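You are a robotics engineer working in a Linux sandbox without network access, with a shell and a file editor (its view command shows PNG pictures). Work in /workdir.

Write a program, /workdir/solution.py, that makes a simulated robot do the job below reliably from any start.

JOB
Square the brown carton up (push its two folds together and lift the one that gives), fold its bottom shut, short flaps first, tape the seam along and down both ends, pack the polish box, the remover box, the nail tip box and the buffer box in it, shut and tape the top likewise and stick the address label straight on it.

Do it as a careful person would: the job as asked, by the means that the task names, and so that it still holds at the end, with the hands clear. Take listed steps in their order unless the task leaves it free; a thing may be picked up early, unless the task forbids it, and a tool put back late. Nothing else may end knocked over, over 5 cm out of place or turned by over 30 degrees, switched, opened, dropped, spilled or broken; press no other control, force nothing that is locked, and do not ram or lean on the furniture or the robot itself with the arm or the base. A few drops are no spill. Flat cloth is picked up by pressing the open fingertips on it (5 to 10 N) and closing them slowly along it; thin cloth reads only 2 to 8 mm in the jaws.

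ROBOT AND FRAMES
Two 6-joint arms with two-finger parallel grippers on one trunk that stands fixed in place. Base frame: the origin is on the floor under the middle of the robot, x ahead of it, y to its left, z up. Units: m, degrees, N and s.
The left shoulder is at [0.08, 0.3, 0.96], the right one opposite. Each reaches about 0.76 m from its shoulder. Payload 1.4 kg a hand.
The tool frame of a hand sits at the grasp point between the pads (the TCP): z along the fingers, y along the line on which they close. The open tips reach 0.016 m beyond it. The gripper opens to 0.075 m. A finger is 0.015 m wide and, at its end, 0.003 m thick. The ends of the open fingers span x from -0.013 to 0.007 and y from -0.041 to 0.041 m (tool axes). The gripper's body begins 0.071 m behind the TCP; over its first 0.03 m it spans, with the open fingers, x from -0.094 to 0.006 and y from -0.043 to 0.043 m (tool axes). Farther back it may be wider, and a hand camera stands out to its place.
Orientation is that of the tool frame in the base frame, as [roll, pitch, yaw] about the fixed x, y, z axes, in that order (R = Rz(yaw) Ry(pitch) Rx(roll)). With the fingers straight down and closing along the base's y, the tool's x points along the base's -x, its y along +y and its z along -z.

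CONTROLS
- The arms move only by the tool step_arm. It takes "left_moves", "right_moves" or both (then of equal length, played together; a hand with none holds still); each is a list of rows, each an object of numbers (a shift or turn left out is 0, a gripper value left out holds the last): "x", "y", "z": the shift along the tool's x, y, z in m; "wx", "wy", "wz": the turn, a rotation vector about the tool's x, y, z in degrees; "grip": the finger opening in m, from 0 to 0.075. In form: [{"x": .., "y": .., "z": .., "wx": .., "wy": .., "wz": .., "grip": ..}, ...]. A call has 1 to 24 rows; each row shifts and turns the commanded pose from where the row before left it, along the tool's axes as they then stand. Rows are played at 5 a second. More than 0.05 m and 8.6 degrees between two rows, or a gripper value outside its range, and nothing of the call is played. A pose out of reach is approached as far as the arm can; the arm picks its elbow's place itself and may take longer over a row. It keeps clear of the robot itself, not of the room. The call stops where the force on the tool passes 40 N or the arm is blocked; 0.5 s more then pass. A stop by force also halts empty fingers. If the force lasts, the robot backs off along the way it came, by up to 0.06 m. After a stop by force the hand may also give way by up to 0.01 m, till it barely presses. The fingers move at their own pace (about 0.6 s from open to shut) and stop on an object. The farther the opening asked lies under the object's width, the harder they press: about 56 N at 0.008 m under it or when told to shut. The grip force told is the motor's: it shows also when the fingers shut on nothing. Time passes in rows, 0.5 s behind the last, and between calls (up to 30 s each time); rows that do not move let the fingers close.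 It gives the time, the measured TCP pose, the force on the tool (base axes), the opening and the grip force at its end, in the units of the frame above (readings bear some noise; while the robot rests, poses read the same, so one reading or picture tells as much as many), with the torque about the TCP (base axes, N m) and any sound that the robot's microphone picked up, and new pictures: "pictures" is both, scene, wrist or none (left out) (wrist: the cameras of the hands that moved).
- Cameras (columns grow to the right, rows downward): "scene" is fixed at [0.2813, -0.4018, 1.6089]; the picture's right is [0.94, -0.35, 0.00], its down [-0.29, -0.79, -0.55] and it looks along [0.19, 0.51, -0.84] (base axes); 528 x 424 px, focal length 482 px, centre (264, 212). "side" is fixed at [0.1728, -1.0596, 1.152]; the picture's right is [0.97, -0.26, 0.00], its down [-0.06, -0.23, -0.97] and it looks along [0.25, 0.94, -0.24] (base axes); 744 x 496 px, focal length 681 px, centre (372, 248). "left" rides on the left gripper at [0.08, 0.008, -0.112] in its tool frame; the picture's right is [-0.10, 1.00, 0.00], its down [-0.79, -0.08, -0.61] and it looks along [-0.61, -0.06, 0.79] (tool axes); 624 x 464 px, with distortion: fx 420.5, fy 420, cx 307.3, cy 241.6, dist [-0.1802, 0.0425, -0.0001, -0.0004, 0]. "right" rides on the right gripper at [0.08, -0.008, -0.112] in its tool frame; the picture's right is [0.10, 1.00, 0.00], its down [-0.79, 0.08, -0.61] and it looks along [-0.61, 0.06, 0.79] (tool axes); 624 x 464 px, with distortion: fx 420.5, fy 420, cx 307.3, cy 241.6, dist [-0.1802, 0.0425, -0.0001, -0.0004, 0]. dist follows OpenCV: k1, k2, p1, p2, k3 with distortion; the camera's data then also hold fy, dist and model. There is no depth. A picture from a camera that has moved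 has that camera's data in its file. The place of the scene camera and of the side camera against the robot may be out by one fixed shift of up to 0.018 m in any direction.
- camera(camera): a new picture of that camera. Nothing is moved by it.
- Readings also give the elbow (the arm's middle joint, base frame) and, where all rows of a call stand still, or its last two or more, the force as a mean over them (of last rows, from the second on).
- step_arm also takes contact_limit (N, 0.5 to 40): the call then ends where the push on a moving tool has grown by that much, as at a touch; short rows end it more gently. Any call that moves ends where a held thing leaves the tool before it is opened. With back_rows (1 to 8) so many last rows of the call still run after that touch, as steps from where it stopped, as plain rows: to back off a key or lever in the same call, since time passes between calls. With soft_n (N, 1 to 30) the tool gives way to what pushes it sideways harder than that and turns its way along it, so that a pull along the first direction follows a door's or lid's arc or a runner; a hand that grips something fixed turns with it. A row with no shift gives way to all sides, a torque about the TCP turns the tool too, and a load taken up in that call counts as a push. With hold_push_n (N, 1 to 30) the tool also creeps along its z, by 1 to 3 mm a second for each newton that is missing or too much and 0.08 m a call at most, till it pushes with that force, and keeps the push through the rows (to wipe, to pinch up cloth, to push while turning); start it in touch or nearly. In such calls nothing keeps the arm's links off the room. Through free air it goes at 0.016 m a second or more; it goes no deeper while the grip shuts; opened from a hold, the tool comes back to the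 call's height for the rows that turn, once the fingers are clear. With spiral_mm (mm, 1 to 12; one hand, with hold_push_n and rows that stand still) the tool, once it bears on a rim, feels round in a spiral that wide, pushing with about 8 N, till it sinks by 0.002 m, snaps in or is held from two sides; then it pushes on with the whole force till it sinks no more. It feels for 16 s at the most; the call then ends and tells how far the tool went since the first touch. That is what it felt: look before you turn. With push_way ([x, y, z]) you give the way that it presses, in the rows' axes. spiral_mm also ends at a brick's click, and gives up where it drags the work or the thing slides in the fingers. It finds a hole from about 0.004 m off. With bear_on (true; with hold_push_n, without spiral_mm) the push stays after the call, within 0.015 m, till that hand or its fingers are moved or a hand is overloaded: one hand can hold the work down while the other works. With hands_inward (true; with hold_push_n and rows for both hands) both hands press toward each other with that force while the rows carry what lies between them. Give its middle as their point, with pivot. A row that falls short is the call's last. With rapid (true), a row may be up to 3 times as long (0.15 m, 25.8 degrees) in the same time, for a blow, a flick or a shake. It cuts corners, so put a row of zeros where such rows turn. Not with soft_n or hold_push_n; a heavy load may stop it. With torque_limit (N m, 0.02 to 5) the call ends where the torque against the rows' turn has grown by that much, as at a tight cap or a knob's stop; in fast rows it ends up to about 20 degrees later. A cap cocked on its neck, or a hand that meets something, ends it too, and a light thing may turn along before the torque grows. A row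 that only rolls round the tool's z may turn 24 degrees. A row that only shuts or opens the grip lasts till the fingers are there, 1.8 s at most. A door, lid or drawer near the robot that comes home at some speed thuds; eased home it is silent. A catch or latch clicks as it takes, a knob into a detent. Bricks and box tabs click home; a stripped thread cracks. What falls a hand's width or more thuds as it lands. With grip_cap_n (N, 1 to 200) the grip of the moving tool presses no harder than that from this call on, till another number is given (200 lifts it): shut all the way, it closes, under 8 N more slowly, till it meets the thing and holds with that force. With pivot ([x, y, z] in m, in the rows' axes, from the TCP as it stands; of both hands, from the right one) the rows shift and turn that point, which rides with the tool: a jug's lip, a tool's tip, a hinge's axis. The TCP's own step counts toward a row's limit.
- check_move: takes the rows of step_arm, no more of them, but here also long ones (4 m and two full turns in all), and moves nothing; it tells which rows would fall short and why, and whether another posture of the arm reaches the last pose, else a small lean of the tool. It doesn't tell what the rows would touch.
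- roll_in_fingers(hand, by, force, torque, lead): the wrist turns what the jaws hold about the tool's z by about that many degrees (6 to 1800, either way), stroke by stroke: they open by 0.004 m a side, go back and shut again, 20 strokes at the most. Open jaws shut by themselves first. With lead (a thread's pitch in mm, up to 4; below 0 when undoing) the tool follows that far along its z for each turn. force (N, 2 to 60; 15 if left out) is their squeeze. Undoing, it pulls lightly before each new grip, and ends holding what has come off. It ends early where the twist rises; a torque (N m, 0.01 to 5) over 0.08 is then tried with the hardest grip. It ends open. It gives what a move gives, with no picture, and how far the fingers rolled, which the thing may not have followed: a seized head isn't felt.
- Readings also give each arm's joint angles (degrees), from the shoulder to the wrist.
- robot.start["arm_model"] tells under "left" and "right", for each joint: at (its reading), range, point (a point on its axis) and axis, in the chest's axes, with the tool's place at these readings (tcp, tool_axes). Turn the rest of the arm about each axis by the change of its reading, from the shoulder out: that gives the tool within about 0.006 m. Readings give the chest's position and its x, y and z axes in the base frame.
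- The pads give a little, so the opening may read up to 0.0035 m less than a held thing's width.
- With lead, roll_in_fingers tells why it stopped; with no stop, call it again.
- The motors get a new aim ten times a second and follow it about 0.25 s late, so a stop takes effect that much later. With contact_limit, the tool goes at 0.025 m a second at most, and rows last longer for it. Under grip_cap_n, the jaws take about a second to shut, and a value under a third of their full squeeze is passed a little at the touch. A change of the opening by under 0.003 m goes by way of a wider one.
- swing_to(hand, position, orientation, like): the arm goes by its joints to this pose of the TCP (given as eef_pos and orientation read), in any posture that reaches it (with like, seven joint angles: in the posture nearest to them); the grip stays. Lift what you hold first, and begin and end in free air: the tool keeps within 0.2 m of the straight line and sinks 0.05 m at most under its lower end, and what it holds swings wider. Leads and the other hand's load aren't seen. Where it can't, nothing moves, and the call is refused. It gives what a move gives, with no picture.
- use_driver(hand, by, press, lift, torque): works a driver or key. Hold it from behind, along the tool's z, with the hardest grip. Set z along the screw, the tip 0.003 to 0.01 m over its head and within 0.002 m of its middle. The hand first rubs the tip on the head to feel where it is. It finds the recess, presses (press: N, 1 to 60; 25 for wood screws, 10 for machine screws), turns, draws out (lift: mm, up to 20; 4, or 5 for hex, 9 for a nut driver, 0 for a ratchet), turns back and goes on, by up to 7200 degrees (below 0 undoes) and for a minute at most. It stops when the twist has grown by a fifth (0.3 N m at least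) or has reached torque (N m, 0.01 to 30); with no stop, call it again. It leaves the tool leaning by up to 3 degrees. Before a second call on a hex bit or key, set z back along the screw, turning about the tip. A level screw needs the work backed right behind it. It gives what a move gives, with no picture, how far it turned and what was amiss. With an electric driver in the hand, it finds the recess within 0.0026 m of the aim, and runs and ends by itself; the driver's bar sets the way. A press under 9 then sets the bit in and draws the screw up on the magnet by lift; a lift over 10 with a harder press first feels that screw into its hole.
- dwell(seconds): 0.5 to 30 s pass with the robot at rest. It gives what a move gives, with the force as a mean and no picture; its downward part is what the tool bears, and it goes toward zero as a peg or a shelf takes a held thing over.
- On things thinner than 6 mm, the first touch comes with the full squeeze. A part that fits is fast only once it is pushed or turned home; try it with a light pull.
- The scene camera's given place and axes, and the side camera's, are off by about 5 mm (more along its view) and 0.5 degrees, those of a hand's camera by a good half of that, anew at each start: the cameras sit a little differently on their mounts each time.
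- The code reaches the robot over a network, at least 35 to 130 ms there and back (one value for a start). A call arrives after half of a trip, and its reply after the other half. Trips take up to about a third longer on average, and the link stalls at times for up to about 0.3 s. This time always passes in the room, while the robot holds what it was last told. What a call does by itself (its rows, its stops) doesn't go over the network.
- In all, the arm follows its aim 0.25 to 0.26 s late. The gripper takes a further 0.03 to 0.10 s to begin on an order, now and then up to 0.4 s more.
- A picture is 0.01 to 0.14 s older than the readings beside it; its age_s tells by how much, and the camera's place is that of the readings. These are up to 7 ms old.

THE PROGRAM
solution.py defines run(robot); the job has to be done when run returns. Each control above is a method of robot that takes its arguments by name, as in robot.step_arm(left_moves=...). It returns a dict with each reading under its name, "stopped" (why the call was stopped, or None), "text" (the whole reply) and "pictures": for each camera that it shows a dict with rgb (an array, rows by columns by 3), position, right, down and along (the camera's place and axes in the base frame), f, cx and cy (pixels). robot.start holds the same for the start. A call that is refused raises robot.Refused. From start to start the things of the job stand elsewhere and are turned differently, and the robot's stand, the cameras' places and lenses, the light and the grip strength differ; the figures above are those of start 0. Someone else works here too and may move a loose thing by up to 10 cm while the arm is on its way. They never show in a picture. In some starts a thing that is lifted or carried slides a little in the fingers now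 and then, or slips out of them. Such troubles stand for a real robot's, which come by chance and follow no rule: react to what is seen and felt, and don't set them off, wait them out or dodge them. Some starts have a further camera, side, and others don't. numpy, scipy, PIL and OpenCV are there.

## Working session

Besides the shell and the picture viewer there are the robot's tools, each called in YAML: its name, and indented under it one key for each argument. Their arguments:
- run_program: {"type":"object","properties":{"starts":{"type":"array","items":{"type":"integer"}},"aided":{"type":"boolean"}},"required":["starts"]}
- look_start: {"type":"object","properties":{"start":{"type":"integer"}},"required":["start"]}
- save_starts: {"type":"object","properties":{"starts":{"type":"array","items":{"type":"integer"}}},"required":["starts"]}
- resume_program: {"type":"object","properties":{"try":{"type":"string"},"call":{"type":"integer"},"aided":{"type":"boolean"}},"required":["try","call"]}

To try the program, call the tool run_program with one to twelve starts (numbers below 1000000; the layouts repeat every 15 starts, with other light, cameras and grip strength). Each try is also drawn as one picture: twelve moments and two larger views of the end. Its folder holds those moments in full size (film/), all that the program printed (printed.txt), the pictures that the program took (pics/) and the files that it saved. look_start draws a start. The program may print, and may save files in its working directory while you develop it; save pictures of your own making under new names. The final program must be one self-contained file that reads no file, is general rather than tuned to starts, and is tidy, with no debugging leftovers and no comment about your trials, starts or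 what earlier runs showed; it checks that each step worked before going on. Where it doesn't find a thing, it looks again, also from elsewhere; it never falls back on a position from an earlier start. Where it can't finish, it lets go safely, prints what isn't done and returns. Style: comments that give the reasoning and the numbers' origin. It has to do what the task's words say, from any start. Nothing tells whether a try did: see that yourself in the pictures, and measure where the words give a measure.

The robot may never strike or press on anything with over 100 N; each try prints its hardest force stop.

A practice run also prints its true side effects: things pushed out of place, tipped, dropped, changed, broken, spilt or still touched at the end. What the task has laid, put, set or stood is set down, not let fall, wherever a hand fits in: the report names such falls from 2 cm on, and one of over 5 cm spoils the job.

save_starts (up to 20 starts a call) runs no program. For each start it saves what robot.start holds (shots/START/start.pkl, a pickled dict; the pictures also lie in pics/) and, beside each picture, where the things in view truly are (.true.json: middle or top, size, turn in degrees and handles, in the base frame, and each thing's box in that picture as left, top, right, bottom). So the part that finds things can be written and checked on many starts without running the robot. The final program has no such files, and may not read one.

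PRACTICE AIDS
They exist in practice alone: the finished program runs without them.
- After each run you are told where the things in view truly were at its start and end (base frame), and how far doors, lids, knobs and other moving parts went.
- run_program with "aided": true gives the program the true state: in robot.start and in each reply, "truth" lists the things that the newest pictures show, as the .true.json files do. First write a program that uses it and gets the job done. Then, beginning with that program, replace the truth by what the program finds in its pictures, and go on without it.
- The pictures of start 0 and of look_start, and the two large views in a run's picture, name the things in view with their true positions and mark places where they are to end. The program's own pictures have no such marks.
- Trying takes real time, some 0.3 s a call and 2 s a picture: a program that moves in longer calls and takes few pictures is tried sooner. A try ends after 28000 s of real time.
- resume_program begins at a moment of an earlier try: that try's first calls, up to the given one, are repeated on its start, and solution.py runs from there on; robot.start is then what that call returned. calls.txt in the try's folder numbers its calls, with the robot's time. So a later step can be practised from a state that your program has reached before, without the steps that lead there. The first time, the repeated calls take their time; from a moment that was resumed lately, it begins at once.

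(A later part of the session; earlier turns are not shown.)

resume_program:
  try: "063_start0"
  call: 586
  aided: true

```text
start 0: the program ran to its end; ended at 1176 s after 14 calls; force stops 0; side effects: order left is still touched; picture: runs/064_start0/film.png
truly, at the start (base frame, m): brown carton middle [0.474, 0.01, 0.742], turned -90.0 degrees; polish box middle [0.404, 0.431, 0.763], turned -95.0 degrees; brown carton inside top [0.432, 0.01, 0.818], turned -90.0 degrees; remover box middle [0.486, 0.424, 0.765], turned -95.0 degrees; nail tip box middle [0.394, 0.309, 0.757], turned -95.0 degrees; buffer box middle [0.476, 0.302, 0.759], turned -95.0 degrees; address label middle [0.59, 0.341, 0.821], turned -95.0 degrees; brown carton front bottom flap middle [0.388, 0.01, 0.742], turned to 0.0 degrees (shut 90.0, open 0.0); brown carton left bottom flap middle [0.392, 0.04, 0.748], turned to 0.0 degrees (shut 90.0, open 0.0); brown carton back bottom flap middle [0.388, -0.14, 0.751], turned to 0.0 degrees (shut 90.0, open 0.0); brown carton right bottom flap middle [0.392, -0.17, 0.744], turned to -0.0 degrees (shut 90.0, open 0.0); brown carton left wall middle [0.474, 0.04, 0.748], turned to 2.0 degrees (shut 90.0, open 0.0); brown carton back wall middle [0.475, -0.14, 0.751], turned to 178.0 degrees (shut 90.0, open 0.0); brown carton right wall middle [0.475, -0.17, 0.744], turned to 2.0 degrees (shut 90.0, open 0.0); green work board middle [0.524, 0.366, 0.743], turned -95.0 degrees; brown carton left top flap middle [0.557, 0.04, 0.748], turned to 0.0 degrees (shut 90.0, open 0.0)
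truly, at the end (base frame, m): brown carton middle [0.502, 0.002, 0.79], turned -98.0 degrees; address label middle [0.398, 0.067, 0.84], turned 177.0 degrees; brown carton left top flap middle [0.434, 0.083, 0.834], turned to 89.7 degrees (shut 90.0, open 0.0); brown carton right top flap middle [0.418, -0.053, 0.834], turned to 89.7 degrees (shut 90.0, open 0.0); brown carton left wall middle [0.44, 0.121, 0.79], turned to 91.8 degrees (shut 90.0, open 0.0); brown carton right wall middle [0.412, -0.091, 0.79], turned to 91.8 degrees (shut 90.0, open 0.0); brown carton back top flap middle [0.388, 0.022, 0.838], turned to 90.0 degrees (shut 90.0, open 0.0); brown carton back wall middle [0.35, 0.027, 0.79], turned to 88.2 degrees (shut 90.0, open 0.0); brown carton front top flap middle [0.464, 0.007, 0.838], turned to 90.0 degrees (shut 90.0, open 0.0); brown carton back bottom flap middle [0.388, 0.022, 0.742], turned to 90.0 degrees (shut 90.0, open 0.0); brown carton front bottom flap middle [0.464, 0.007, 0.742], turned to 90.0 degrees (shut 90.0, open 0.0); red tape gun middle [0.464, -0.366, 0.775], turned -1.0 degrees; green work board middle [0.524, 0.366, 0.743], turned -95.0 degrees; brown work board middle [0.501, -0.36, 0.743], turned -90.0 degrees; label feeder middle [0.628, 0.338, 0.783], turned -95.0 degrees; leaflet middle [0.795, -0.06, 0.873], turned -90.0 degrees
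truly, parts that move: brown carton front bottom flap turns from 90 (shut) to 0 (open) degrees: 0 at the start, 0 to 90 on the way, 90 at the end; brown carton left bottom flap turns from 90 (shut) to 0 (open) degrees: 0 at the start, 0 to 0 on the way, 0 at the end; brown carton back bottom flap turns from 90 (shut) to 0 (open) degrees: 0 at the start, 0 to 90 on the way, 90 at the end; brown carton right bottom flap turns from 90 (shut) to 0 (open) degrees: -0 at the start, -0 to -0 on the way, -0 at the end; brown carton left wall turns from 90 (shut) to 0 (open) degrees: 2 at the start, 2 to 91.8 on the way, 91.8 at the end; brown carton back wall turns from 90 (shut) to 0 (open) degrees: 178 at the start, 88.2 to 178 on the way, 88.2 at the end; brown carton right wall turns from 90 (shut) to 0 (open) degrees: 2 at the start, 2 to 91.8 on the way, 91.8 at the end; brown carton left top flap turns from 90 (shut) to 0 (open) degrees: 0 at the start, 0 to 89.8 on the way, 89.7 at the end
FAILED job.tip_over((-0.05,0.015)) Trouble('the carton is not between the fingers')
C[0.426 0.015 0.79 ] y-8 p-90 r-0 w92 bB90 fB90 bT90 fT90 lT90 rT90
```

```bash
cd /workdir && wc -l src/*.py && cat src/z_run.py && cat dev/build.py && cat dev/hook.py && cat dev/lg.sh
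```

```text
  255 src/a_geometry.py
  123 src/b_arms.py
  305 src/c_vision.py
  349 src/d_bench.py
  300 src/e_square.py
  145 src/f_close.py
  221 src/g_tape.py
  116 src/h_pack.py
  111 src/i_label.py
    4 src/z_run.py
 1929 total


def run(robot):
    job = Job(robot)
#!/usr/bin/env python3
"""build.py 'step;step' [state file] [snap=name:cam,..] [extra=file]  |  build.py final"""
import sys,glob,py_compile
src="".join(open(f).read() for f in sorted(glob.glob('/workdir/src/*.py')))
if sys.argv[1]!='final':
    state,snap,extra=None,[],''
    for a in sys.argv[2:]:
        if a.startswith('snap='): snap=[tuple(x.split(':')) for x in a[5:].split(',')]
        elif a.startswith('extra='): extra=open(a[6:]).read()
        else: n,state=open(a).read().split('\n'); print('resume at call',n)
    src+=open('/workdir/dev/hook.py').read()+extra+"\nSTEPS=%r\nSNAP=%r\nSTATE=%r\n"%(sys.argv[1].split(';'),snap,state)
open('/workdir/solution.py','w').write(src); py_compile.compile('/workdir/solution.py',doraise=True)

# ======================= development harness =======================
import pickle, base64, sys, time, traceback, zlib
np.set_printoptions(precision=3, suppress=True, linewidth=200)
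LOG = open("log.txt", "w")
def log(*a): print(*a, file=LOG); LOG.flush()
def where():
    f = sys._getframe(1); out = []
    while f:
        if isinstance(f.f_locals.get("self"), Bench) and f.f_code.co_name[0] != "<" and not f.f_code.co_name.startswith("_"): out.append("%s:%d" % (f.f_code.co_name, f.f_lineno))
        f = f.f_back
    return "<".join(out[:2])
class Spy:
    def __init__(s, robot):
        s.robot, s.start, s.Refused, s.n, s.truth, s.t = robot, robot.start, robot.Refused, 0, {}, 0
        s.note(robot.start)
    def note(s, r):
        s.t = r.get("time", s.t)
        for t in r.get("truth") or []: s.truth[t["name"]] = dict(t, n=s.n)
    def carton(s):
        model = {"left wall": (0, .107, 0), "right wall": (0, -.107, 0), "back wall": (0, 0, .077), "": (0, 0, -.077)}
        piv = {"%s %s flap" % (a, e): (k * x, y, z) for e, k in (("top", 1), ("bottom", -1)) for a, x, y, z in (("left", .0445, .107, 0), ("right", .0445, -.107, 0), ("front", .048, 0, -.077), ("back", .048, 0, .077))}
        A, B, txt = [], [], []
        fresh = {n[13:]: t for n, t in s.truth.items() if n.startswith("brown carton") and t["n"] >= s.moved}
        w = [t["now"] if "back" not in n else 180 - t["now"] for n, t in fresh.items() if n.endswith("wall")]
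        if w: s.w = w[0]
        for n, t in sorted(fresh.items(), key=lambda kv: kv[0].split()[::-1]):
            if n in model: A.append(model[n]); B.append(t["centre"])
            if n in piv: A.append(piv[n]); B.append(t["pivot"]); txt.append("%s%s%.0f" % (n[0], n.split()[1][0].upper(), t["now"]))
        if len(A) < 3: return None, " ".join(txt)
        A, B = np.array(A), np.array(B); A = np.column_stack([A[:, 0], A[:, 1] - A[:, 2] * cos(s.w) * .974, A[:, 2] * sin(s.w)])
        import warnings; warnings.simplefilter("ignore")
        R = Rotation.align_vectors(B - B.mean(0), A - A.mean(0))[0].as_matrix(); K = pose(B.mean(0) - R @ A.mean(0), R)
        return K, "C%s y%.0f p%.0f r%.0f w%.0f %s" % (K[:3, 3], atan(-K[0, 1], K[1, 1]), atan(-K[2, 0], K[2, 2]), math.degrees(math.asin(K[2, 1])), s.w, " ".join(txt))
    moved, w = 0, 2
    def gun(s, job, stance):
        rim = job.carton.rim; G = job.arms.at("right") @ inv(job.hold); want = apply(inv(rim) @ stance["right"] @ inv(job.hold), ROLLER); g = s.truth["red tape gun"]
        h = vec(*g["handles"][0])
        a, b, K = apply(inv(G), h), apply(inv(G), g["centre"]) - (.094, .017, 0), s.carton()[0]
        log("   roller off", np.int32(1000 * (apply(inv(rim) @ G, ROLLER) - want)), "true", None if K is None else np.int32(1000 * (apply(inv(rim) @ G, ROLLER + a + 2.5 * (b - a) * (0, 1, 1)) - want - apply(inv(job.carton.frame), K[:3, 3]))), "" if g["n"] == s.n else "stale")
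    def step_arm(s, **k):
        r = s.robot.step_arm(**k); s.n += 1; s.moved = s.n; s.note(r); a = s.job.arms; a.reply = r; txt = ""
        for h in SIDE:
            if h + "_moves" in k: txt += " %s%s e%s F%s w%.0f" % (h[0].upper(), a.tip(h, pose()), np.int32(np.round((a.read(h) - a.aim[h])[:3, 3] * 1000)), np.int32(np.round(r[h + "_ft_force"])), r[h + "_gripper_width"] * 1000)
        c = s.carton()[1]; same = c == getattr(s, "last", ""); s.last = c
        log(re.sub(r"\[ +", "[", re.sub(r"\b0\.", ".", re.sub(" +", " ", "#%d t%.0f %s%s %s %s %s" % (s.n, s.t, where(), txt, "" if same else "| " + c, "STOP " + r["stopped"][:90] if r["stopped"] else "", " ".join(l[:130] for l in r["text"].split("\n") if re.search("out of reach|sound|heard|thud|click", l[:60])))))))
        for name, cam in SNAP:
            if name in where() and cam in s.job.eyes.mount: s.camera(camera=cam)
        return r
    def camera(s, **k):
        r = s.robot.camera(**k); s.n += 1; s.note(r); return r
    def __getattr__(s, name):
        def call(**k):
            r = getattr(s.robot, name)(**k); s.n += 1; s.note(r); return r
        return call
_fit, _search, _view = Fit.__init__, search, Eyes.view
def _fit2(self, views, colour, model, guess, spread):
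    t0 = time.process_time(); _fit(self, views, colour, model, guess, spread); SPY.fits = SPY.__dict__.get("fits", 0) + 1
    name = {"red": "red tape gun", "white": "address label", **{c: n for n, (c, _) in BOXES.items()}}.get(colour); t = SPY.truth.get(name, {})
    log("   fit%d %s %s m%.2f %s %.1fs true %s" % (SPY.fits, where(), colour, self.match, " ".join(("%.3f" if abs(sp) < .2 else "%.1f") % v for v, sp in zip(self.values, spread) if sp), time.process_time() - t0,
        SPY.carton()[1] if colour == "card" else (t.get("handles", [t.get("centre")])[0], t.get("yaw"))))
    ims = []
    for v in views:
        im = v.rgb[..., ::-1].copy(); im[v.clear < .5, 0] = 120
        cv2.drawContours(im, cv2.findContours(np.uint8(v.colour(colour)[0] > .5), 1, 1)[0], -1, (0, 255, 0), 1)
        for part in model(self.values): cv2.polylines(im, [cv2.convexHull(np.int32(v.pixels(part) * 16))], True, (0, 0, 255), 1, cv2.LINE_AA, 4)
        ims.append(cv2.resize(im, (im.shape[1] * 424 // im.shape[0], 424), interpolation=cv2.INTER_AREA))
    cv2.imwrite("fit%03d.jpg" % SPY.fits, np.hstack(ims))
    pickle.dump(dict(views=[v.name for v in views], colour=colour, guess=guess, spread=spread, values=self.values), open("fit%03d.pkl" % SPY.fits, "wb"))
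def _view2(self, camera):
    v = _view(self, camera); v.name = "view%03d_%s.pkl" % (SPY.n, camera)
    pickle.dump(dict(jpg=cv2.imencode(".png", v.rgb)[1], T=v.T, focal=v.focal, centre=v.centre, clear=np.packbits(v.clear > .5), white=self.white[camera], truth=SPY.truth, K=SPY.carton()[0], at={h: self.arms.at(h) for h in SIDE}), open(v.name, "wb"))
    return v
def search(cost, *ranges):
    t0 = time.process_time(); p = _search(cost, *ranges); c = cost(*p)
    if c > .3 or "look_at" not in where(): log("   search %s %s cost %.2f%s %.1fs" % (where(), " ".join("%.3g" % v for v in p), c, " !!" * int(c > 1.5), time.process_time() - t0))
    return p
Fit.__init__, Eyes.view = _fit2, _view2
Trouble.__init__ = lambda s, why: log("TROUBLE", where(), why[:100])
def run(robot):
    global SPY
    SPY = Spy(robot)
    if STATE:
        job, SPY.n, SPY.truth, SPY.w = pickle.loads(zlib.decompress(base64.b64decode(STATE))); d = job; job = Job.__new__(Job); job.__dict__.update(d)
        for k, cls in (("arms", Arms), ("eyes", Eyes)): o = cls.__new__(cls); o.__dict__.update(d[k]); o.robot = SPY; setattr(job, k, o)
        fresh = Job(SPY if "pictures" in robot.start and robot.start["pictures"] else SPY)
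        for a, b in ((job, fresh), (job.arms, fresh.arms)): a.__dict__ = {**b.__dict__, **a.__dict__}
        job.eyes.arms = job.arms; job.carton = Carton(*d["carton"][0], lying=d["carton"][1])
    else: job = Job(SPY)
    SPY.job = job
    try:
        for step in STEPS:
            log("== %s (call %d)" % (step, SPY.n)); exec(step if "(" in step else "job.%s()" % step, globals(), dict(job=job))
            d = dict(job.__dict__, carton=(job.carton.values, job.carton.lying))
            for k in ("arms", "eyes"): d[k] = {a: b for a, b in d[k].__dict__.items() if a not in ("robot", "arms")}
            d["arms"]["reply"] = {k: v for k, v in job.arms.reply.items() if k not in ("pictures", "truth", "text")}
            open("state_%s.txt" % re.sub(r"\W", "", step), "w").write("%d\n%s" % (SPY.n, base64.b64encode(zlib.compress(pickle.dumps((d, SPY.n, SPY.truth, SPY.w)))).decode()))
    except Exception as e:
        log(traceback.format_exc()[-700:]); print("FAILED", step, repr(e)[:100])
    print(SPY.carton()[1])
#!/bin/bash
# lg.sh RUN_startN [from-regex] [max lines] [width] [lines after first TROUBLE]
f=/workdir/runs/$1/log.txt
awk -v p="${2:-.}" '$0 ~ p {s=1} s' $f | grep -v -e 'sighting' -e '^  File' -e '^    ' -e '^[~^ ]*$' -e 'search.*cost 0\.[0-4]' | awk '!/^#[0-9]* t[0-9]* travel/ || /STOP|reach/' | awk -v k=${5:-3} '/^TROUBLE/ && !t {t=NR} !t || NR<=t+k' | sed -E 's/ [bflr][BT]-?[012]\b//g; s/<[a-z_]+:[0-9]+//; s/ w0\b//g; s/ r-?0\b//; s/ t[0-9]+ / /; s/ e\[(-?[0-3] ?){3}\]//g; s/ F\[(-?[0-3] ?){3}\]//g; s/ [0-9.]+s( true|$)/\1/; s/ bB90 fB90 lB90 rB90/ B90/; s/ bT90 fT90 lT90 rT90/ T90/; s/ +/ /g; s/\b0\././g' | head -${3:-60} | cut -c1-${4:-180}
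```

```bash
cd /workdir && cat src/a_geometry.py src/b_arms.py
```

```text
import math
import re

import cv2
import numpy as np
from scipy.optimize import least_squares, minimize
from scipy.spatial.transform import Rotation

# ---------------------------------------------------------------------------------------------
# Geometry. Lengths are in m, angles in degrees, forces in N; a pose is a 4 x 4 matrix.
# ---------------------------------------------------------------------------------------------

X, Y, UP = np.eye(3)
TABLE = 0.74  # height of the table top


def vec(*values):
    return np.array(values, float)


def unit(v):
    return np.asarray(v, float) / np.linalg.norm(v)


def sin(angle):
    return math.sin(math.radians(angle))


def cos(angle):
    return math.cos(math.radians(angle))


def atan(y, x):
    return math.degrees(math.atan2(y, x))


def wrap(angle, period=360.0):
    return (angle + period / 2) % period - period / 2


def turn(axis, angle):
    """Rotation matrix about a unit axis."""
    x, y, z = axis
    cross = np.array([[0, -z, y], [z, 0, -x], [-y, x, 0]])
    return np.eye(3) + sin(angle) * cross + (1 - cos(angle)) * cross @ cross


def pose(place=(0, 0, 0), axes=None):
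    T = np.eye(4)
    T[:3, 3] = place
    if axes is not None:
        T[:3, :3] = axes
    return T


def level(x, y, yaw, z=TABLE):
    """Pose of something that stands level at height z."""
    return pose((x, y, z), turn(UP, yaw))


def yaw_of(T):
    return atan(T[1, 0], T[0, 0])


def inv(T):
    return pose(-T[:3, :3].T @ T[:3, 3], T[:3, :3].T)


def apply(T, points):
    return np.asarray(points, float) @ T[:3, :3].T + T[:3, 3]


def shifted(T, shift):
    return pose(T[:3, 3] + shift, T[:3, :3])


def twist(A, B):
    """Rotation vector that takes pose A to pose B, in A's axes."""
    return Rotation.from_matrix(A[:3, :3].T @ B[:3, :3]).as_rotvec(degrees=True)


def spin(rotation_vector):
    return Rotation.from_rotvec(rotation_vector, degrees=True).as_matrix()


def distance(A, B):
    return float(np.linalg.norm(A[:3, 3] - B[:3, 3]))


def blend(A, B, share):
    return pose(A[:3, 3] + share * (B[:3, 3] - A[:3, 3]), A[:3, :3] @ spin(share * twist(A, B)))


def cuboid(x0, x1, y0, y1, z0, z1):
    """The eight corners of a block; corners 4, 2 and 1 lie along its edges from corner 0."""
    return np.array([(x, y, z) for x in (x0, x1) for y in (y0, y1) for z in (z0, z1)], float)


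def drum(x, y, radius, z0, z1):
    """Points round both rims of an upright cylinder."""
    return np.array([(x + radius * cos(a), y + radius * sin(a), z)
                     for a in range(0, 360, 20) for z in (z0, z1)])


def balls_of(points, radius=0.0):
    return np.column_stack([points, np.full(len(points), radius)])


class Blocks:
    """A set of cuboids that balls (x, y, z, radius) can be measured against all at once."""

    def __init__(self, cuboids):
        corners = np.array(cuboids)
        edges = corners[:, (4, 2, 1)] - corners[:, :1]
        self.middle = corners.mean(axis=1, keepdims=True)
        self.half = np.linalg.norm(edges, axis=2)[:, None] / 2
        self.axes = edges.transpose(0, 2, 1) / (2 * self.half)

    def gap(self, balls):
        out = np.abs((balls[:, :3] - self.middle) @ self.axes) - self.half
        return float((np.linalg.norm(np.maximum(out, 0), axis=2)
                      + np.minimum(out.max(axis=2), 0) - balls[:, 3]).min())


def apart(A, B):
    """Least gap between two sets of balls."""
    a, b = A[:, :3], B[:, :3]
    squared = (a * a).sum(axis=1)[:, None] + (b * b).sum(axis=1) - 2 * a @ b.T
    return float((np.sqrt(np.abs(squared)) - A[:, 3:] - B[:, 3]).min())


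def search(cost, *ranges):
    """The cheapest parameters within ranges of (preferred, low, high).

    Straying from the preferred values costs a little. It goes downhill from them and from the best of some trials.
    """
    wish, low, high = np.array(ranges, float).T
    span = np.maximum(high - low, 1e-9)
    if cost(*wish) < 0.01:
        return wish

    def price(x):
        return cost(*np.clip(wish + x * span, low, high)) + 0.5 * x @ x

    trials = (np.random.default_rng(0).uniform(low, high, (25 * len(wish), len(wish))) - wish) / span
    simplex = 0.2 * np.eye(len(wish) + 1, len(wish), -1)
    best = min((minimize(price, x, method="Nelder-Mead", options={
        "initial_simplex": x - np.copysign(simplex, x), "maxfev": 45 * len(wish), "xatol": 0.02, "fatol": 0.01})
        for x in (0 * wish, min(trials, key=price))), key=lambda found: found.fun)
    return np.clip(wish + best.x * span, low, high)


# ---------------------------------------------------------------------------------------------
# The arms. Link lengths and joint ranges are those of robot.start["arm_model"].
# ---------------------------------------------------------------------------------------------

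SIDE = {"left": 1.0, "right": -1.0}
SHOULDER = {hand: vec(0.06, 0.3 * s, 0.96) for hand, s in SIDE.items()}  # on the first joint's axis
UPPER_ARM, FOREARM, WRIST_LINK, FOREARM_KINK = 0.264, 0.2523, 0.074, 13.75
FULL_STRETCH = 0.5111  # shoulder to wrist with the elbow at 30 degrees
WRIST = vec(-0.044, 0.0, -0.1662)  # where the last two axes meet, in the tool frame
TIP = vec(0.0, 0.0, 0.016)  # the middle of the fingers' ends
APEX = vec(0.007, 0.0, 0.016)  # their corner on the camera's side
# The joints are kept just short of their stops, and the elbow 5 mm short of straight, where it would snap over.
LOWEST, HIGHEST = vec(-146, -86, 30, -86.5, 3.5, -116), vec(171, 116, 173, 86.5, 176.5, 116)
STIFFNESS = vec(330, 330, 330, 14.3, 14.3, 11.5)  # N m per radian that a joint lags its aim
PARKED = vec(-10, -10, 85, 70, 90, 0)  # joints that put the hand high up beside the work

# Cross-sections of a finger from tip to carriage: tool z, tool x of its sloping edge, thickness.
# Its other edge is straight, at tool x = 0.007.
FINGER = ((0.016, -0.008, 0.003), (-0.018, -0.036, 0.007), (-0.04, -0.057, 0.015),
          (-0.065, -0.094, 0.021), (-0.082, -0.094, 0.021))
FINGER_POINTS = np.array([(x, y, z) for z, edge, thick in FINGER
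                          for x in (0.007, edge / 2, edge) for y in (0, thick)])
GRIPPER_BODY = cuboid(-0.094, 0.006, -0.043, 0.043, -0.101, -0.068)
# Balls round the gripper's motor, the camera's stalk and the camera.
HAND_BALLS = np.array([(-0.044, 0, -0.115, 0.034), (-0.044, 0, -0.14, 0.033), (-0.044, 0, -0.166, 0.035),
                       (0.01, 0, -0.13, 0.007), (0.035, 0, -0.129, 0.007), (0.06, 0, -0.127, 0.007),
                       (0.093, 0, -0.125, 0.018)])
# The robot's own platform and the pole behind it.
STAND = [cuboid(-0.2, 0.167, -0.48, 0.48, 0.81, 0.872), cuboid(-0.1, 0.0, -0.05, 0.05, 0.8, 2.0)]


def hand_axes(heading, dip, roll=0.0):
    """Tool axes with the fingers along a heading, dip below level; unrolled, the camera is below."""
    return turn(UP, heading) @ turn(Y, 90 + dip) @ turn(UP, roll)


def tip_pose(place, axes, point=TIP):
    """Tool pose that puts a point of the tool, by default the fingertips, at a place."""
    return pose(np.asarray(place, float) - axes @ point, axes)


def joints_for(hand, T):
    """Joint angles for a tool pose. Beyond reach the elbow angle goes on falling, 1 degree a mm."""
    s = SIDE[hand]
    wrist = apply(T, WRIST) - SHOULDER[hand]
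    azimuth = atan(wrist[1], wrist[0])
    x, _, z = T[:3, :3].T @ turn(UP, azimuth)  # the tool's axes in the arm's upright plane
    dip, side = atan(-z[2], z[0]), atan(z[1], math.hypot(z[0], z[2]))
    out = math.hypot(wrist[0], wrist[1]) - 0.02 - WRIST_LINK * cos(dip)
    up = wrist[2] + WRIST_LINK * sin(dip)
    stretch = math.hypot(out, up)
    reached = min(max(stretch, 0.03), FULL_STRETCH)
    bend = math.degrees(math.acos((reached ** 2 - UPPER_ARM ** 2 - FOREARM ** 2) / (2 * UPPER_ARM * FOREARM)))
    shoulder = atan(out, up) - atan(FOREARM * sin(bend), UPPER_ARM + FOREARM * cos(bend))
    elbow = bend + FOREARM_KINK
    roll = atan(x[1] / max(cos(side), 1e-6), -sin(dip) * x[0] - cos(dip) * x[2])
    return vec(-s * azimuth, shoulder, elbow - 1000 * max(0.0, stretch - reached),
               wrap(dip + 90 - shoulder - elbow), 90 + s * side, -s * roll)


def chain(hand, q):
    """The tool pose for joint angles, with a point on each joint's axis and its direction."""
    s = SIDE[hand]
    T, points, axes = pose(SHOULDER[hand]), [], []
    for shift, axis, angle in (((0, 0, 0), -s * UP, q[0]), ((0.02, 0, 0), Y, q[1]),
                               ((0, 0, UPPER_ARM), Y, q[2] - FOREARM_KINK),
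                               ((0, 0, FOREARM), Y, q[3] + FOREARM_KINK),
                               ((0, 0, WRIST_LINK), -s * X, q[4] - 90), ((0, 0, 0), -s * UP, q[5])):
        T = T @ pose(shift, turn(axis, angle))
        points.append(T[:3, 3])
        axes.append(T[:3, :3] @ axis)
    return T @ pose(-WRIST), np.array(points), np.array(axes)


def posture(hand, T):
    """The joint angles within range that come nearest to a pose: to its place first, then to its axes."""
    for _ in range(4):
        q = np.clip(joints_for(hand, T), LOWEST, HIGHEST)
        if np.all((LOWEST < q) & (q < HIGHEST)):
            break
        T = pose(T[:3, 3], chain(hand, q)[0][:3, :3])
    return q


def give(hand, q, force, point):
    """Degrees by which each soft joint lags its aim while a point of the tool exerts a force."""
    T, points, axes = chain(hand, q)
    return np.degrees((axes * np.cross(apply(T, point) - points, force)).sum(axis=1) / STIFFNESS)


def hand_parts(T, opening):
    """The two fingers and the gripper's body, each as points whose hull it is."""
    fingers = [(FINGER_POINTS + Y * opening / 2) * (1, s, 1) for s in (1, -1)]
    return [apply(T, part) for part in fingers + [GRIPPER_BODY]]


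def arm_balls(hand, q):
    """Balls round all that lies behind the gripper's body, up to the shoulder."""
    T, p, axes = chain(hand, q)
    wrist_motor = p[4] - 0.06 * np.cross(axes[3], (p[4] - p[3]) / WRIST_LINK)
    links = [a + share * (b - a) for a, b in ((p[1], p[2]), (p[2], p[3])) for share in (0.2, 0.4, 0.6, 0.8)]
    return np.vstack([np.column_stack([apply(T, HAND_BALLS[:, :3]), HAND_BALLS[:, 3]]),
                      balls_of([wrist_motor, p[3]], 0.041), balls_of(links, 0.036), balls_of([p[2]], 0.05)])


def pushing(hand, T, force, point=TIP):
    """The aim beyond T with which the soft arm, held up at T, exerts a force there."""
    q = posture(hand, T)
    return chain(hand, q + give(hand, q, force, point))[0] if np.any(force) else T


class Trouble(Exception):
    """A step did not work."""


class Arms:
    """Moves the hands. A stance is a dict of true tool poses by hand; a hand left out holds still."""

    def __init__(self, robot):
        self.robot, self.reply = robot, robot.start
        self.offset = {hand: np.zeros(6) for hand in SIDE}  # true less read joint angles
        self.aim = {hand: self.read(hand) for hand in SIDE}  # rows count from the last aim
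        self.rips = 0  # how often tape was heard coming off its roll
        self.load = {}  # by hand: points round what it holds, their weight and where that acts

    def read(self, hand):
        axes = Rotation.from_euler("xyz", self.reply[hand + "_orientation"], degrees=True)
        return pose(self.reply[hand + "_eef_pos"], axes.as_matrix())

    def joints(self, hand):
        return joints_for(hand, self.read(hand)) + self.offset[hand]

    def at(self, hand):
        return chain(hand, self.joints(hand))[0]

    def tip(self, hand, frame):
        return apply(inv(frame) @ self.at(hand), TIP)

    def opening(self, hand):
        return self.reply[hand + "_gripper_width"]

    def order(self, hand, T):
        """The aim, as the robot reads poses, that brings the tool truly to T or as near as it can.

        An aim beyond reach would be cut short unseen, and later rows would count from elsewhere.
        """
        q = posture(hand, T)
        if hand in self.load:
            _, weight, middle = self.load[hand]
            q = q + give(hand, q, weight * UP, middle)
        return chain(hand, posture(hand, chain(hand, q - self.offset[hand])[0]))[0]

    def move(self, *stances, speed=0.06, rest=0, grip=None):
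        """Go straight from stance to stance, set the openings in grip and rest for some rows."""
        last = {hand: self.aim[hand] for stance in (*stances, grip or {}) for hand in stance}
        aims = []
        for stance in stances:
            goal = {**last, **{hand: self.order(hand, T) for hand, T in stance.items()}}
            aims += self.between(last, goal, speed)
            last = goal
        aims += [last] * rest
        while aims:
            aims = self.between({hand: self.aim[hand] for hand in last}, aims[0], 0.25) + aims[1:]
            aims = aims[self.play(aims[:24], grip or {}):]

    def settle(self, stance):
        """A free hand that rests far off its aim has lost count of that aim: count anew from where it is."""
        for hand, T in stance.items():
            aim = self.order(hand, self.at(hand))
            if distance(aim, self.aim[hand]) > (0.02 if hand in self.load else 0.006):
                self.aim[hand] = aim
                self.move({hand: T}, rest=1)

    @staticmethod
    def between(start, goal, speed):
        """One aim a row, at five rows a second and within a row's limits."""
        shift, angle = min(speed / 5, 0.049), min(2 + 30 * speed, 8.5)
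        count = max(math.ceil(max(distance(start[hand], T) / shift,
                                  np.linalg.norm(twist(start[hand], T)) / angle, 1) - 1e-6)
                    for hand, T in goal.items())
        return [{hand: blend(start[hand], T, i / count) for hand, T in goal.items()}
                for i in range(1, count + 1)]

    def play(self, aims, grip):
        """Play one call's worth of aims; gives how many of them are done with."""
        moves = {}
        for hand in aims[0]:
            rows = []
            for aim in aims:
                step = [*(inv(self.aim[hand]) @ aim[hand])[:3, 3], *twist(self.aim[hand], aim[hand])]
                rows.append({key: round(float(value), 6)
                             for key, value in zip(("x", "y", "z", "wx", "wy", "wz"), step)})
                self.aim[hand] = aim[hand]
            if hand in grip:
                rows[0]["grip"] = float(grip[hand])
            moves[hand + "_moves"] = rows
        self.reply = self.robot.step_arm(**moves)
        self.rips += len(re.findall(r"\brip\b", self.reply["text"]))
        why = self.reply["stopped"]
        for hand in aims[0]:
            if why:  # a stop resets the aim
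                self.aim[hand] = self.read(hand)
            elif hand + " hand out of reach" in self.reply["text"]:  # the aim stayed behind
                self.aim[hand] = self.order(hand, self.at(hand))
            if self.reply[hand + "_joint angles"][3] < FOREARM_KINK:
                self.unlock_elbow(hand)
        if not why:
            return len(aims)
        row = re.search(r"row (\d+)", why)
        if "held thing left" in why and row:
            return int(row.group(1))  # a flap that slides off a finger; real loads are checked later
        raise Trouble(why)

    def unlock_elbow(self, hand):
        """An elbow that has passed through straight does not come back by rows."""
        q = posture(hand, self.read(hand))
        T = chain(hand, q)[0]
        self.reply = self.robot.swing_to(
            hand=hand, position=T[:3, 3].tolist(), like=np.insert(q, 2, 0).tolist(),
            orientation=Rotation.from_matrix(T[:3, :3]).as_euler("xyz", degrees=True).tolist())
        self.aim[hand] = T

    def shut(self, *hands, force=200):
        """Shut the fingers with at most that force; gives the opening that the first hand comes to."""
        self.reply = self.robot.step_arm(grip_cap_n=force, **{hand + "_moves": [{"grip": 0.0}] * 4 for hand in hands})
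        return self.opening(hands[0])
```

```bash
cd /workdir && cat src/c_vision.py
```

```text
# ---------------------------------------------------------------------------------------------
# Seeing. Things are told by colour and placed by fitting a model's outline to that colour.
# ---------------------------------------------------------------------------------------------

# Hue, its half range, and the saturations between which a pixel comes to count, once white is white.
COLOURS = {"pink": (-12, 21, 0.1, 0.22), "red": (4, 13, 0.25, 0.55), "yellow": (54, 9, 0.35, 0.55),
           "green": (134, 28, 0.08, 0.2), "teal": (181, 15, 0.3, 0.55), "purple": (270, 26, 0.12, 0.34),
           "card": (36, 10, 0.14, 0.34), "tape": (33, 7, 0.45, 0.6)}
EYE = vec(0.08, 0.0, -0.112)  # a hand's camera in its tool frame


def ramp(value, start, end):
    return np.clip((value - start) / (end - start), 0, 1)


def white_in(rgb):
    """The colour of the bright, nearly grey pixels: table and walls."""
    pixels = cv2.blur(rgb, (5, 5)).reshape(-1, 3)[::5].astype(float)
    pale = pixels[(pixels.max(axis=1) < 250) & (pixels.min(axis=1) > 0.6 * pixels.max(axis=1))]
    return np.median(pale[pale.sum(axis=1) >= np.percentile(pale.sum(axis=1), 70)], axis=0)


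class View:
    """An undistorted picture, its camera's pose T, and which of its pixels the robot leaves clear."""

    def __init__(self, picture, T, white):
        self.T = T
        self.focal = vec(picture["f"], picture.get("fy", picture["f"]))
        self.centre = vec(picture["cx"], picture["cy"])
        lens = np.vstack([np.column_stack([np.diag(self.focal), self.centre]), UP])
        self.rgb = cv2.undistort(np.asarray(picture["rgb"]), lens, vec(*picture.get("dist", [0] * 5)))
        even = cv2.GaussianBlur(np.float32(self.rgb / white), (0, 0), 0.8)
        self.hue, self.saturation, self.value = cv2.split(cv2.cvtColor(even, cv2.COLOR_RGB2HSV))
        self.clear = np.ones_like(self.value)

    def pixels(self, points):
        local = apply(inv(self.T), points)
        return local[..., :2] / np.maximum(local[..., 2:], 0.005) * self.focal + self.centre

    def sample(self, image, points):
        """The image's values at a grid of points; 0 outside the picture."""
        return cv2.remap(image, np.float32(self.pixels(points)), None, cv2.INTER_LINEAR)

    def draw(self, parts, corner=(0, 0), zoom=1.0, size=None):
        """The silhouette of convex parts, in the whole picture or in a zoomed window on it."""
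        canvas = np.zeros(size[::-1] if size else self.value.shape, np.uint8)
        for part in parts:
            outline = np.int32(np.round((self.pixels(part) - corner) * zoom * 16))
            cv2.fillConvexPoly(canvas, cv2.convexHull(outline), 1, cv2.LINE_8, 4)
        return np.float32(canvas)

    def hide(self, parts, margin):
        """Leave out the pixels that show these parts, or anything within a margin of them."""
        rim = drum(0, 0, 1, 0, 0)[::4] @ self.T[:3, :3].T
        self.clear *= 1 - self.draw([(part[:, None] + room * rim).reshape(-1, 3)
                                     for part, room in zip(parts, np.broadcast_to(margin, len(parts)))
                                     if apply(inv(self.T), part)[:, 2].max() > 0.02])

    def colour(self, name):
        """For each pixel, how much it has a colour, and how much it counts."""
        if name == "white":  # the label, whose print is closed over
            paper = ramp(self.value, 0.45, 0.7) * ramp(self.saturation, 0.24, 0.16)
            return self.filled(paper), self.clear
        hue, spread, faint, full = COLOURS[name]
        has = (ramp(np.abs(wrap(self.hue - hue)), spread + 2, spread - 2)
               * ramp(self.saturation, faint, full) * (self.value > 0.1))
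        if name == "green":  # the board, with all that stands on it
            solid = cv2.morphologyEx(np.uint8(has * self.clear > 0.5), cv2.MORPH_OPEN, np.ones((2, 2)))
            _, patches = cv2.connectedComponents(cv2.dilate(solid, np.ones((9, 9))))
            largest = np.bincount(patches.ravel(), solid.ravel()).argmax()
            points = cv2.findNonZero(solid * (patches == largest))
            return (has if points is None else cv2.fillConvexPoly(0 * has, cv2.convexHull(points), 1)), self.clear
        if name not in ("card", "tape"):
            return (has if name == "red" else self.filled(has)), self.clear
        # Shaded card grows yellower as it grows richer; tape and the gun's board stay redder.
        cardlike = ramp(self.hue - 16 * self.saturation, 23.5, 25.5)
        if name == "tape":
            return has * (1 - cardlike), self.clear
        taped = has * (1 - cardlike) * (self.saturation > 0.55)
        dark = (self.value < 0.33) & (cv2.blur(has * cardlike, (9, 9)) < 0.8)  # may well be in front of it
        return has * cardlike, self.clear * (1 - cv2.dilate(np.uint8(dark), np.ones((3, 3)))) * (1 - taped)

    @staticmethod
    def filled(has):
        """The same patches without the holes that print leaves in them."""
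        solid = cv2.morphologyEx(np.uint8(has > 0.5), cv2.MORPH_CLOSE, np.ones((5, 5)))
        outlines = cv2.findContours(solid, cv2.RETR_EXTERNAL, cv2.CHAIN_APPROX_SIMPLE)[0]
        return np.maximum(has, cv2.erode(cv2.drawContours(solid, outlines, -1, 1, -1), np.ones((3, 3))))


def locate(views, colour, size, near, reach, yaws):
    """The level rectangle of a size that best shows a colour within reach of a point, or None."""
    colours = [view.colour(colour) for view in views]
    cell = max(min(size) / 12, reach / 70)
    steps = np.arange(-reach - max(size), reach + max(size), cell)
    grid = np.stack([*np.meshgrid(steps, steps), np.zeros((len(steps),) * 2)], axis=2)
    best, most = None, 0.25  # what is seen to match must outweigh what doesn't by this share
    for yaw in yaws:
        points = apply(level(near[0], near[1], yaw, near[2]), grid)
        votes = sum(view.sample((2 * has - 1) * counts, points) for view, (has, counts) in zip(views, colours))
        voters = sum(view.sample(counts, points) for view, (_, counts) in zip(views, colours))
        score = cv2.blur(votes / np.maximum(voters, 1), (round(size[0] / cell), round(size[1] / cell)))
        score = cv2.GaussianBlur(score, (0, 0), 1) * (np.linalg.norm(grid, axis=2) < reach)
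        if score.max() > most:
            x, y, z = points.reshape(-1, 3)[score.argmax()]
            best, most = level(x, y, yaw, z), score.max()
    return best


def fingertip_in(views, expected):
    """The direction in which a hand's camera sees the top of its dark, shut fingers, over a changing ground."""
    view = views[-1]
    left, top = np.int32(view.pixels(expected)) - 35
    patch = np.median([each.value[top:top + 70, left:left + 70] for each in views], axis=0)
    dark = cv2.connectedComponents(np.uint8(patch < (np.median(patch[0]) + patch.min()) / 2))[1]
    rows, columns = np.nonzero(dark == dark[-1, patch[-1].argmin()])
    return (vec(left + columns[rows < rows.min() + 3].mean(), top + rows.min() - 0.5) - view.centre) / view.focal


class Window:
    """The part of a view round a model, scaled so that the model is about 220 pixels across."""

    def __init__(self, view, colour, parts):
        pixels = np.clip(view.pixels(np.vstack(parts)), 0, view.value.shape[::-1])
        extent = np.ptp(pixels, axis=0)
        self.view, self.zoom = view, min(220 / max(extent.max(), 1), 3.0)
        self.corner = pixels.min(axis=0) - 50 / self.zoom
        self.size = tuple(int(n) // 12 * 12 for n in extent * self.zoom + 110)
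        cut = self.zoom * np.column_stack([np.eye(2), -self.corner])
        self.has, self.counts = (cv2.warpAffine(image, cut, self.size) for image in view.colour(colour))

    def draw(self, parts):
        return self.view.draw(parts, self.corner, self.zoom, self.size)

    def misfit(self, parts, blur):
        """The blurred difference, weighted so that 30 pixels of outline are one measurement."""
        shrink = blur // 2
        small = cv2.resize(self.counts * (self.draw(parts) - self.has), None,
                           fx=1 / shrink, fy=1 / shrink, interpolation=cv2.INTER_AREA)
        return cv2.GaussianBlur(small, (0, 0), blur / shrink).ravel() * shrink / math.sqrt(4 * blur)


class Fit:
    """The values for which model(values), a list of convex parts, best covers a colour.

    Gauss-Newton on silhouettes from blurred to sharp; spread is how far each value may be from its
    guess. match is 1 where the colour ends just at the outline and 0 where it has nothing to do with it.
    """

    def __init__(self, views, colour, model, guess, spread):
        guess = np.asarray(guess, float)
        free = np.diag(np.asarray(spread, float))[np.asarray(spread) > 0]
        x = np.zeros(len(free))
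        for blur in (24, 12, 6, 4, 2):
            if blur > 6:
                windows = [Window(view, colour, model(guess + x @ free)) for view in views]
            for _ in range(3):
                values = guess + x @ free
                parts = model(values)
                size = np.ptp(np.vstack(parts), axis=0).max()
                slopes = []
                for way in free:  # differences over a step that moves the model by about half the blur
                    moved = 100 * np.abs(np.vstack(model(values + way / 100)) - np.vstack(parts)).max()
                    step = (blur + 2) * size / 500 / moved
                    ahead, behind = model(values + step * way), model(values - step * way)
                    slopes.append(np.concatenate([window.misfit(ahead, blur) - window.misfit(behind, blur)
                                                  for window in windows]) / (2 * step))
                slopes = np.array(slopes)
                information = slopes @ slopes.T + np.eye(len(x))
                misfit = np.concatenate([window.misfit(parts, blur) for window in windows])
                x -= np.linalg.solve(information, slopes @ misfit + x)
        self.values = guess + x @ free
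        self.covariance = free.T @ np.linalg.inv(information) @ free
        bands = np.zeros((2, 2))  # coloured and counted pixels just inside and just outside the outline
        for window in windows:
            shape = window.draw(model(self.values))
            for sums, change in zip(bands, (cv2.erode, cv2.dilate)):
                band = np.abs(change(shape, np.ones((11, 11))) - change(shape, np.ones((25, 25)))) * window.counts
                sums += (band * window.has).sum(), band.sum()
        inside, outside = bands[:, 0] / np.maximum(bands[:, 1], 300)
        self.match = inside - outside


class Eyes:
    """Takes views with the cameras' poses corrected and the arms masked out."""

    def __init__(self, robot, arms):
        self.robot, self.arms = robot, arms
        pictures = robot.start["pictures"]
        self.white = {camera: white_in(np.asarray(picture["rgb"])) for camera, picture in pictures.items()}
        self.fixed = [camera for camera in pictures if camera not in SIDE]
        self.mount = {}  # a hand camera's pose in its tool frame, a fixed one's in the base frame
        for camera, picture in pictures.items():
            axes = np.column_stack([picture["right"], picture["down"], picture["along"]])
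            T = pose(picture["position"], Rotation.from_matrix(axes).as_matrix())
            self.mount[camera] = inv(arms.read(camera)) @ T if camera in SIDE else T

    def view(self, camera):
        arms = self.arms
        T = arms.at(camera) @ self.mount[camera] if camera in SIDE else self.mount[camera]
        view = View(self.robot.camera(camera=camera)["pictures"][camera], T, self.white[camera])
        for hand in SIDE:
            view.hide(hand_parts(arms.at(hand), arms.opening(hand)), 0.003 if hand == camera else 0.01)
            if hand != camera:
                balls = arm_balls(hand, arms.joints(hand))
                view.hide(balls[:, None, :3], balls[:, 3] + 0.015)
        return view

    def views(self, *cameras):
        return [self.view(camera) for camera in cameras]


# ---------------------------------------------------------------------------------------------
# The things of the job, with their measured sizes.
# ---------------------------------------------------------------------------------------------

LENGTH, WIDTH, HEIGHT = 0.21, 0.15, 0.096  # the carton, between its creases
FLAP, CARD = 0.075, 0.0035
END, BROAD = LENGTH / 2 + CARD, WIDTH / 2 + CARD  # from its middle to the outside of its walls
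NEAR, LEFT, FAR, RIGHT = range(4)
BOARD = TABLE + 0.006  # top of the two work boards
GREEN_BOARD = cuboid(-0.17, 0.17, -0.115, 0.115, -0.006, 0.006)
BOXES = {"polish box": ("pink", (0.098, 0.05, 0.034)), "remover box": ("teal", (0.096, 0.038, 0.038)),
         "nail tip box": ("purple", (0.078, 0.048, 0.022)), "buffer box": ("yellow", (0.076, 0.05, 0.027))}

# The label's frame is at its middle, with x from its free end into the feeder that it lies on.
LABEL = cuboid(-0.045, 0.045, -0.03, 0.03, 0.0, 0.0005)
FEEDER = cuboid(-0.021, 0.097, -0.06, 0.06, -0.075, 0.0)
LABEL_ON_BOARD = vec(0.068, -0.019, 0.081)

# The gun lies on its side. Its frame is in the middle of its handle, x toward the roller, z up.
HANDLE = cuboid(-0.06, 0.06, -0.011, 0.011, -0.017, 0.017)
HUB = drum(0.142, 0.029, 0.036, 0.024, 0.027)
ROLL = drum(0.142, 0.029, 0.052, -0.024, 0.024)
ROLLER, ROLLER_RADIUS = vec(0.235, -0.032, 0.0), 0.012
LEAD = np.vstack([drum(*ROLLER[:2], ROLLER_RADIUS, -0.024, 0.024), ROLL[4:6]])  # tape from roll to roller
GUN_HALF = 0.029  # half its thickness
NOSE = ROLLER + (ROLLER_RADIUS, 0, -GUN_HALF)  # what stays on the board when the handle is lifted
GUN_POINTS = np.vstack([HANDLE, ROLL, drum(*ROLLER[:2], ROLLER_RADIUS, -GUN_HALF, GUN_HALF)[::3],
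                        [(x, -0.2 * x, -GUN_HALF) for x in (0.07, 0.11, 0.15, 0.19)]])
GUN_WEIGHT, GUN_MIDDLE = 4.7, vec(0.11, 0.015, 0.0)
GUN_BOARD = cuboid(-0.06, 0.28, -0.068, 0.092, -GUN_HALF - 0.05, -GUN_HALF)


def box_shape(name):
    """A box's corners, from its middle."""
    return cuboid(-0.5, 0.5, -0.5, 0.5, -0.5, 0.5) * BOXES[name][1]


class Carton:
    """The carton's place and shape.

    Its frame is at its middle, with y along its length and z toward its upper flaps. When it lies,
    those point toward the robot. corner is the angle between its walls: 90 when it is square.
    Flaps are listed near, left, far, right; at 0 they are open in line with their walls, at 90 shut.
    """

    def __init__(self, x, y, yaw, corner, *flaps, lying=False):
        self.values = vec(x, y, yaw, corner, *(flaps or [0] * 8))
        self.lying, self.corner = lying, corner
        self.upper, self.lower = self.values[4:8], self.values[8:]
        self.spot = level(x, y, yaw)
        if lying:
            self.frame = self.spot @ pose((0, 0, CARD + WIDTH / 2 * sin(corner)), turn(Y, -90))
        else:  # on its lower flaps if they are open
            self.frame = self.spot @ pose((0, 0, HEIGHT / 2 + (CARD if min(self.lower) > 60 else FLAP)))
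        self.rim = self.frame @ pose((0, 0, HEIGHT / 2))

    def at(self, spot):
        return Carton(*spot[:2, 3], yaw_of(spot), *self.values[3:], lying=self.lying)

    def tipped(self):
        """The carton after a quarter turn away from the robot."""
        flaps = self.values[4:] if self.lying else self.values[4:][[6, 5, 4, 7, 2, 1, 0, 3]]
        return Carton(*self.values[:3], 90, *flaps, lying=not self.lying)

    def with_flaps(self, near, left, far, right):
        return Carton(*self.values[:3], 90, near, left, far, right, *self.lower)

    def wall(self, side):
        """A pose in the middle of a wall's inner face, with x outward; half the wall's length and height."""
        across = WIDTH / 2 * vec(sin(self.corner), -cos(self.corner), 0)
        middle, outward = ((-across, 180), (Y * LENGTH / 2, self.corner),
                           (across, 0), (-Y * LENGTH / 2, self.corner + 180))[side]
        # The short flaps hinge one thickness lower, to lie under the long ones.
        half, high = (WIDTH / 2, HEIGHT / 2 - CARD) if side % 2 else (LENGTH / 2, HEIGHT / 2)
        return self.frame @ pose(middle, turn(UP, outward)), half, high

    def flap(self, side, angle=None):
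        """A pose in the middle of an upper flap's crease, with x outward and z along the flap."""
        wall, _, high = self.wall(side)
        return wall @ pose((0, 0, high), turn(Y, -(self.upper[side] if angle is None else angle)))

    def parts(self):
        """Its four walls and eight flaps as cuboids."""
        parts = []
        for side in range(4):
            wall, half, high = self.wall(side)
            parts.append(apply(wall, cuboid(0, CARD, -half, half, -high, high)))
            for s, angle in ((1, self.upper[side]), (-1, self.lower[side])):
                hinge = wall @ pose((0, 0, s * high), turn(Y, -s * angle))
                parts.append(apply(hinge, cuboid(0, CARD, 0.002 - half, half - 0.002, 0, s * FLAP)))
        return parts
```

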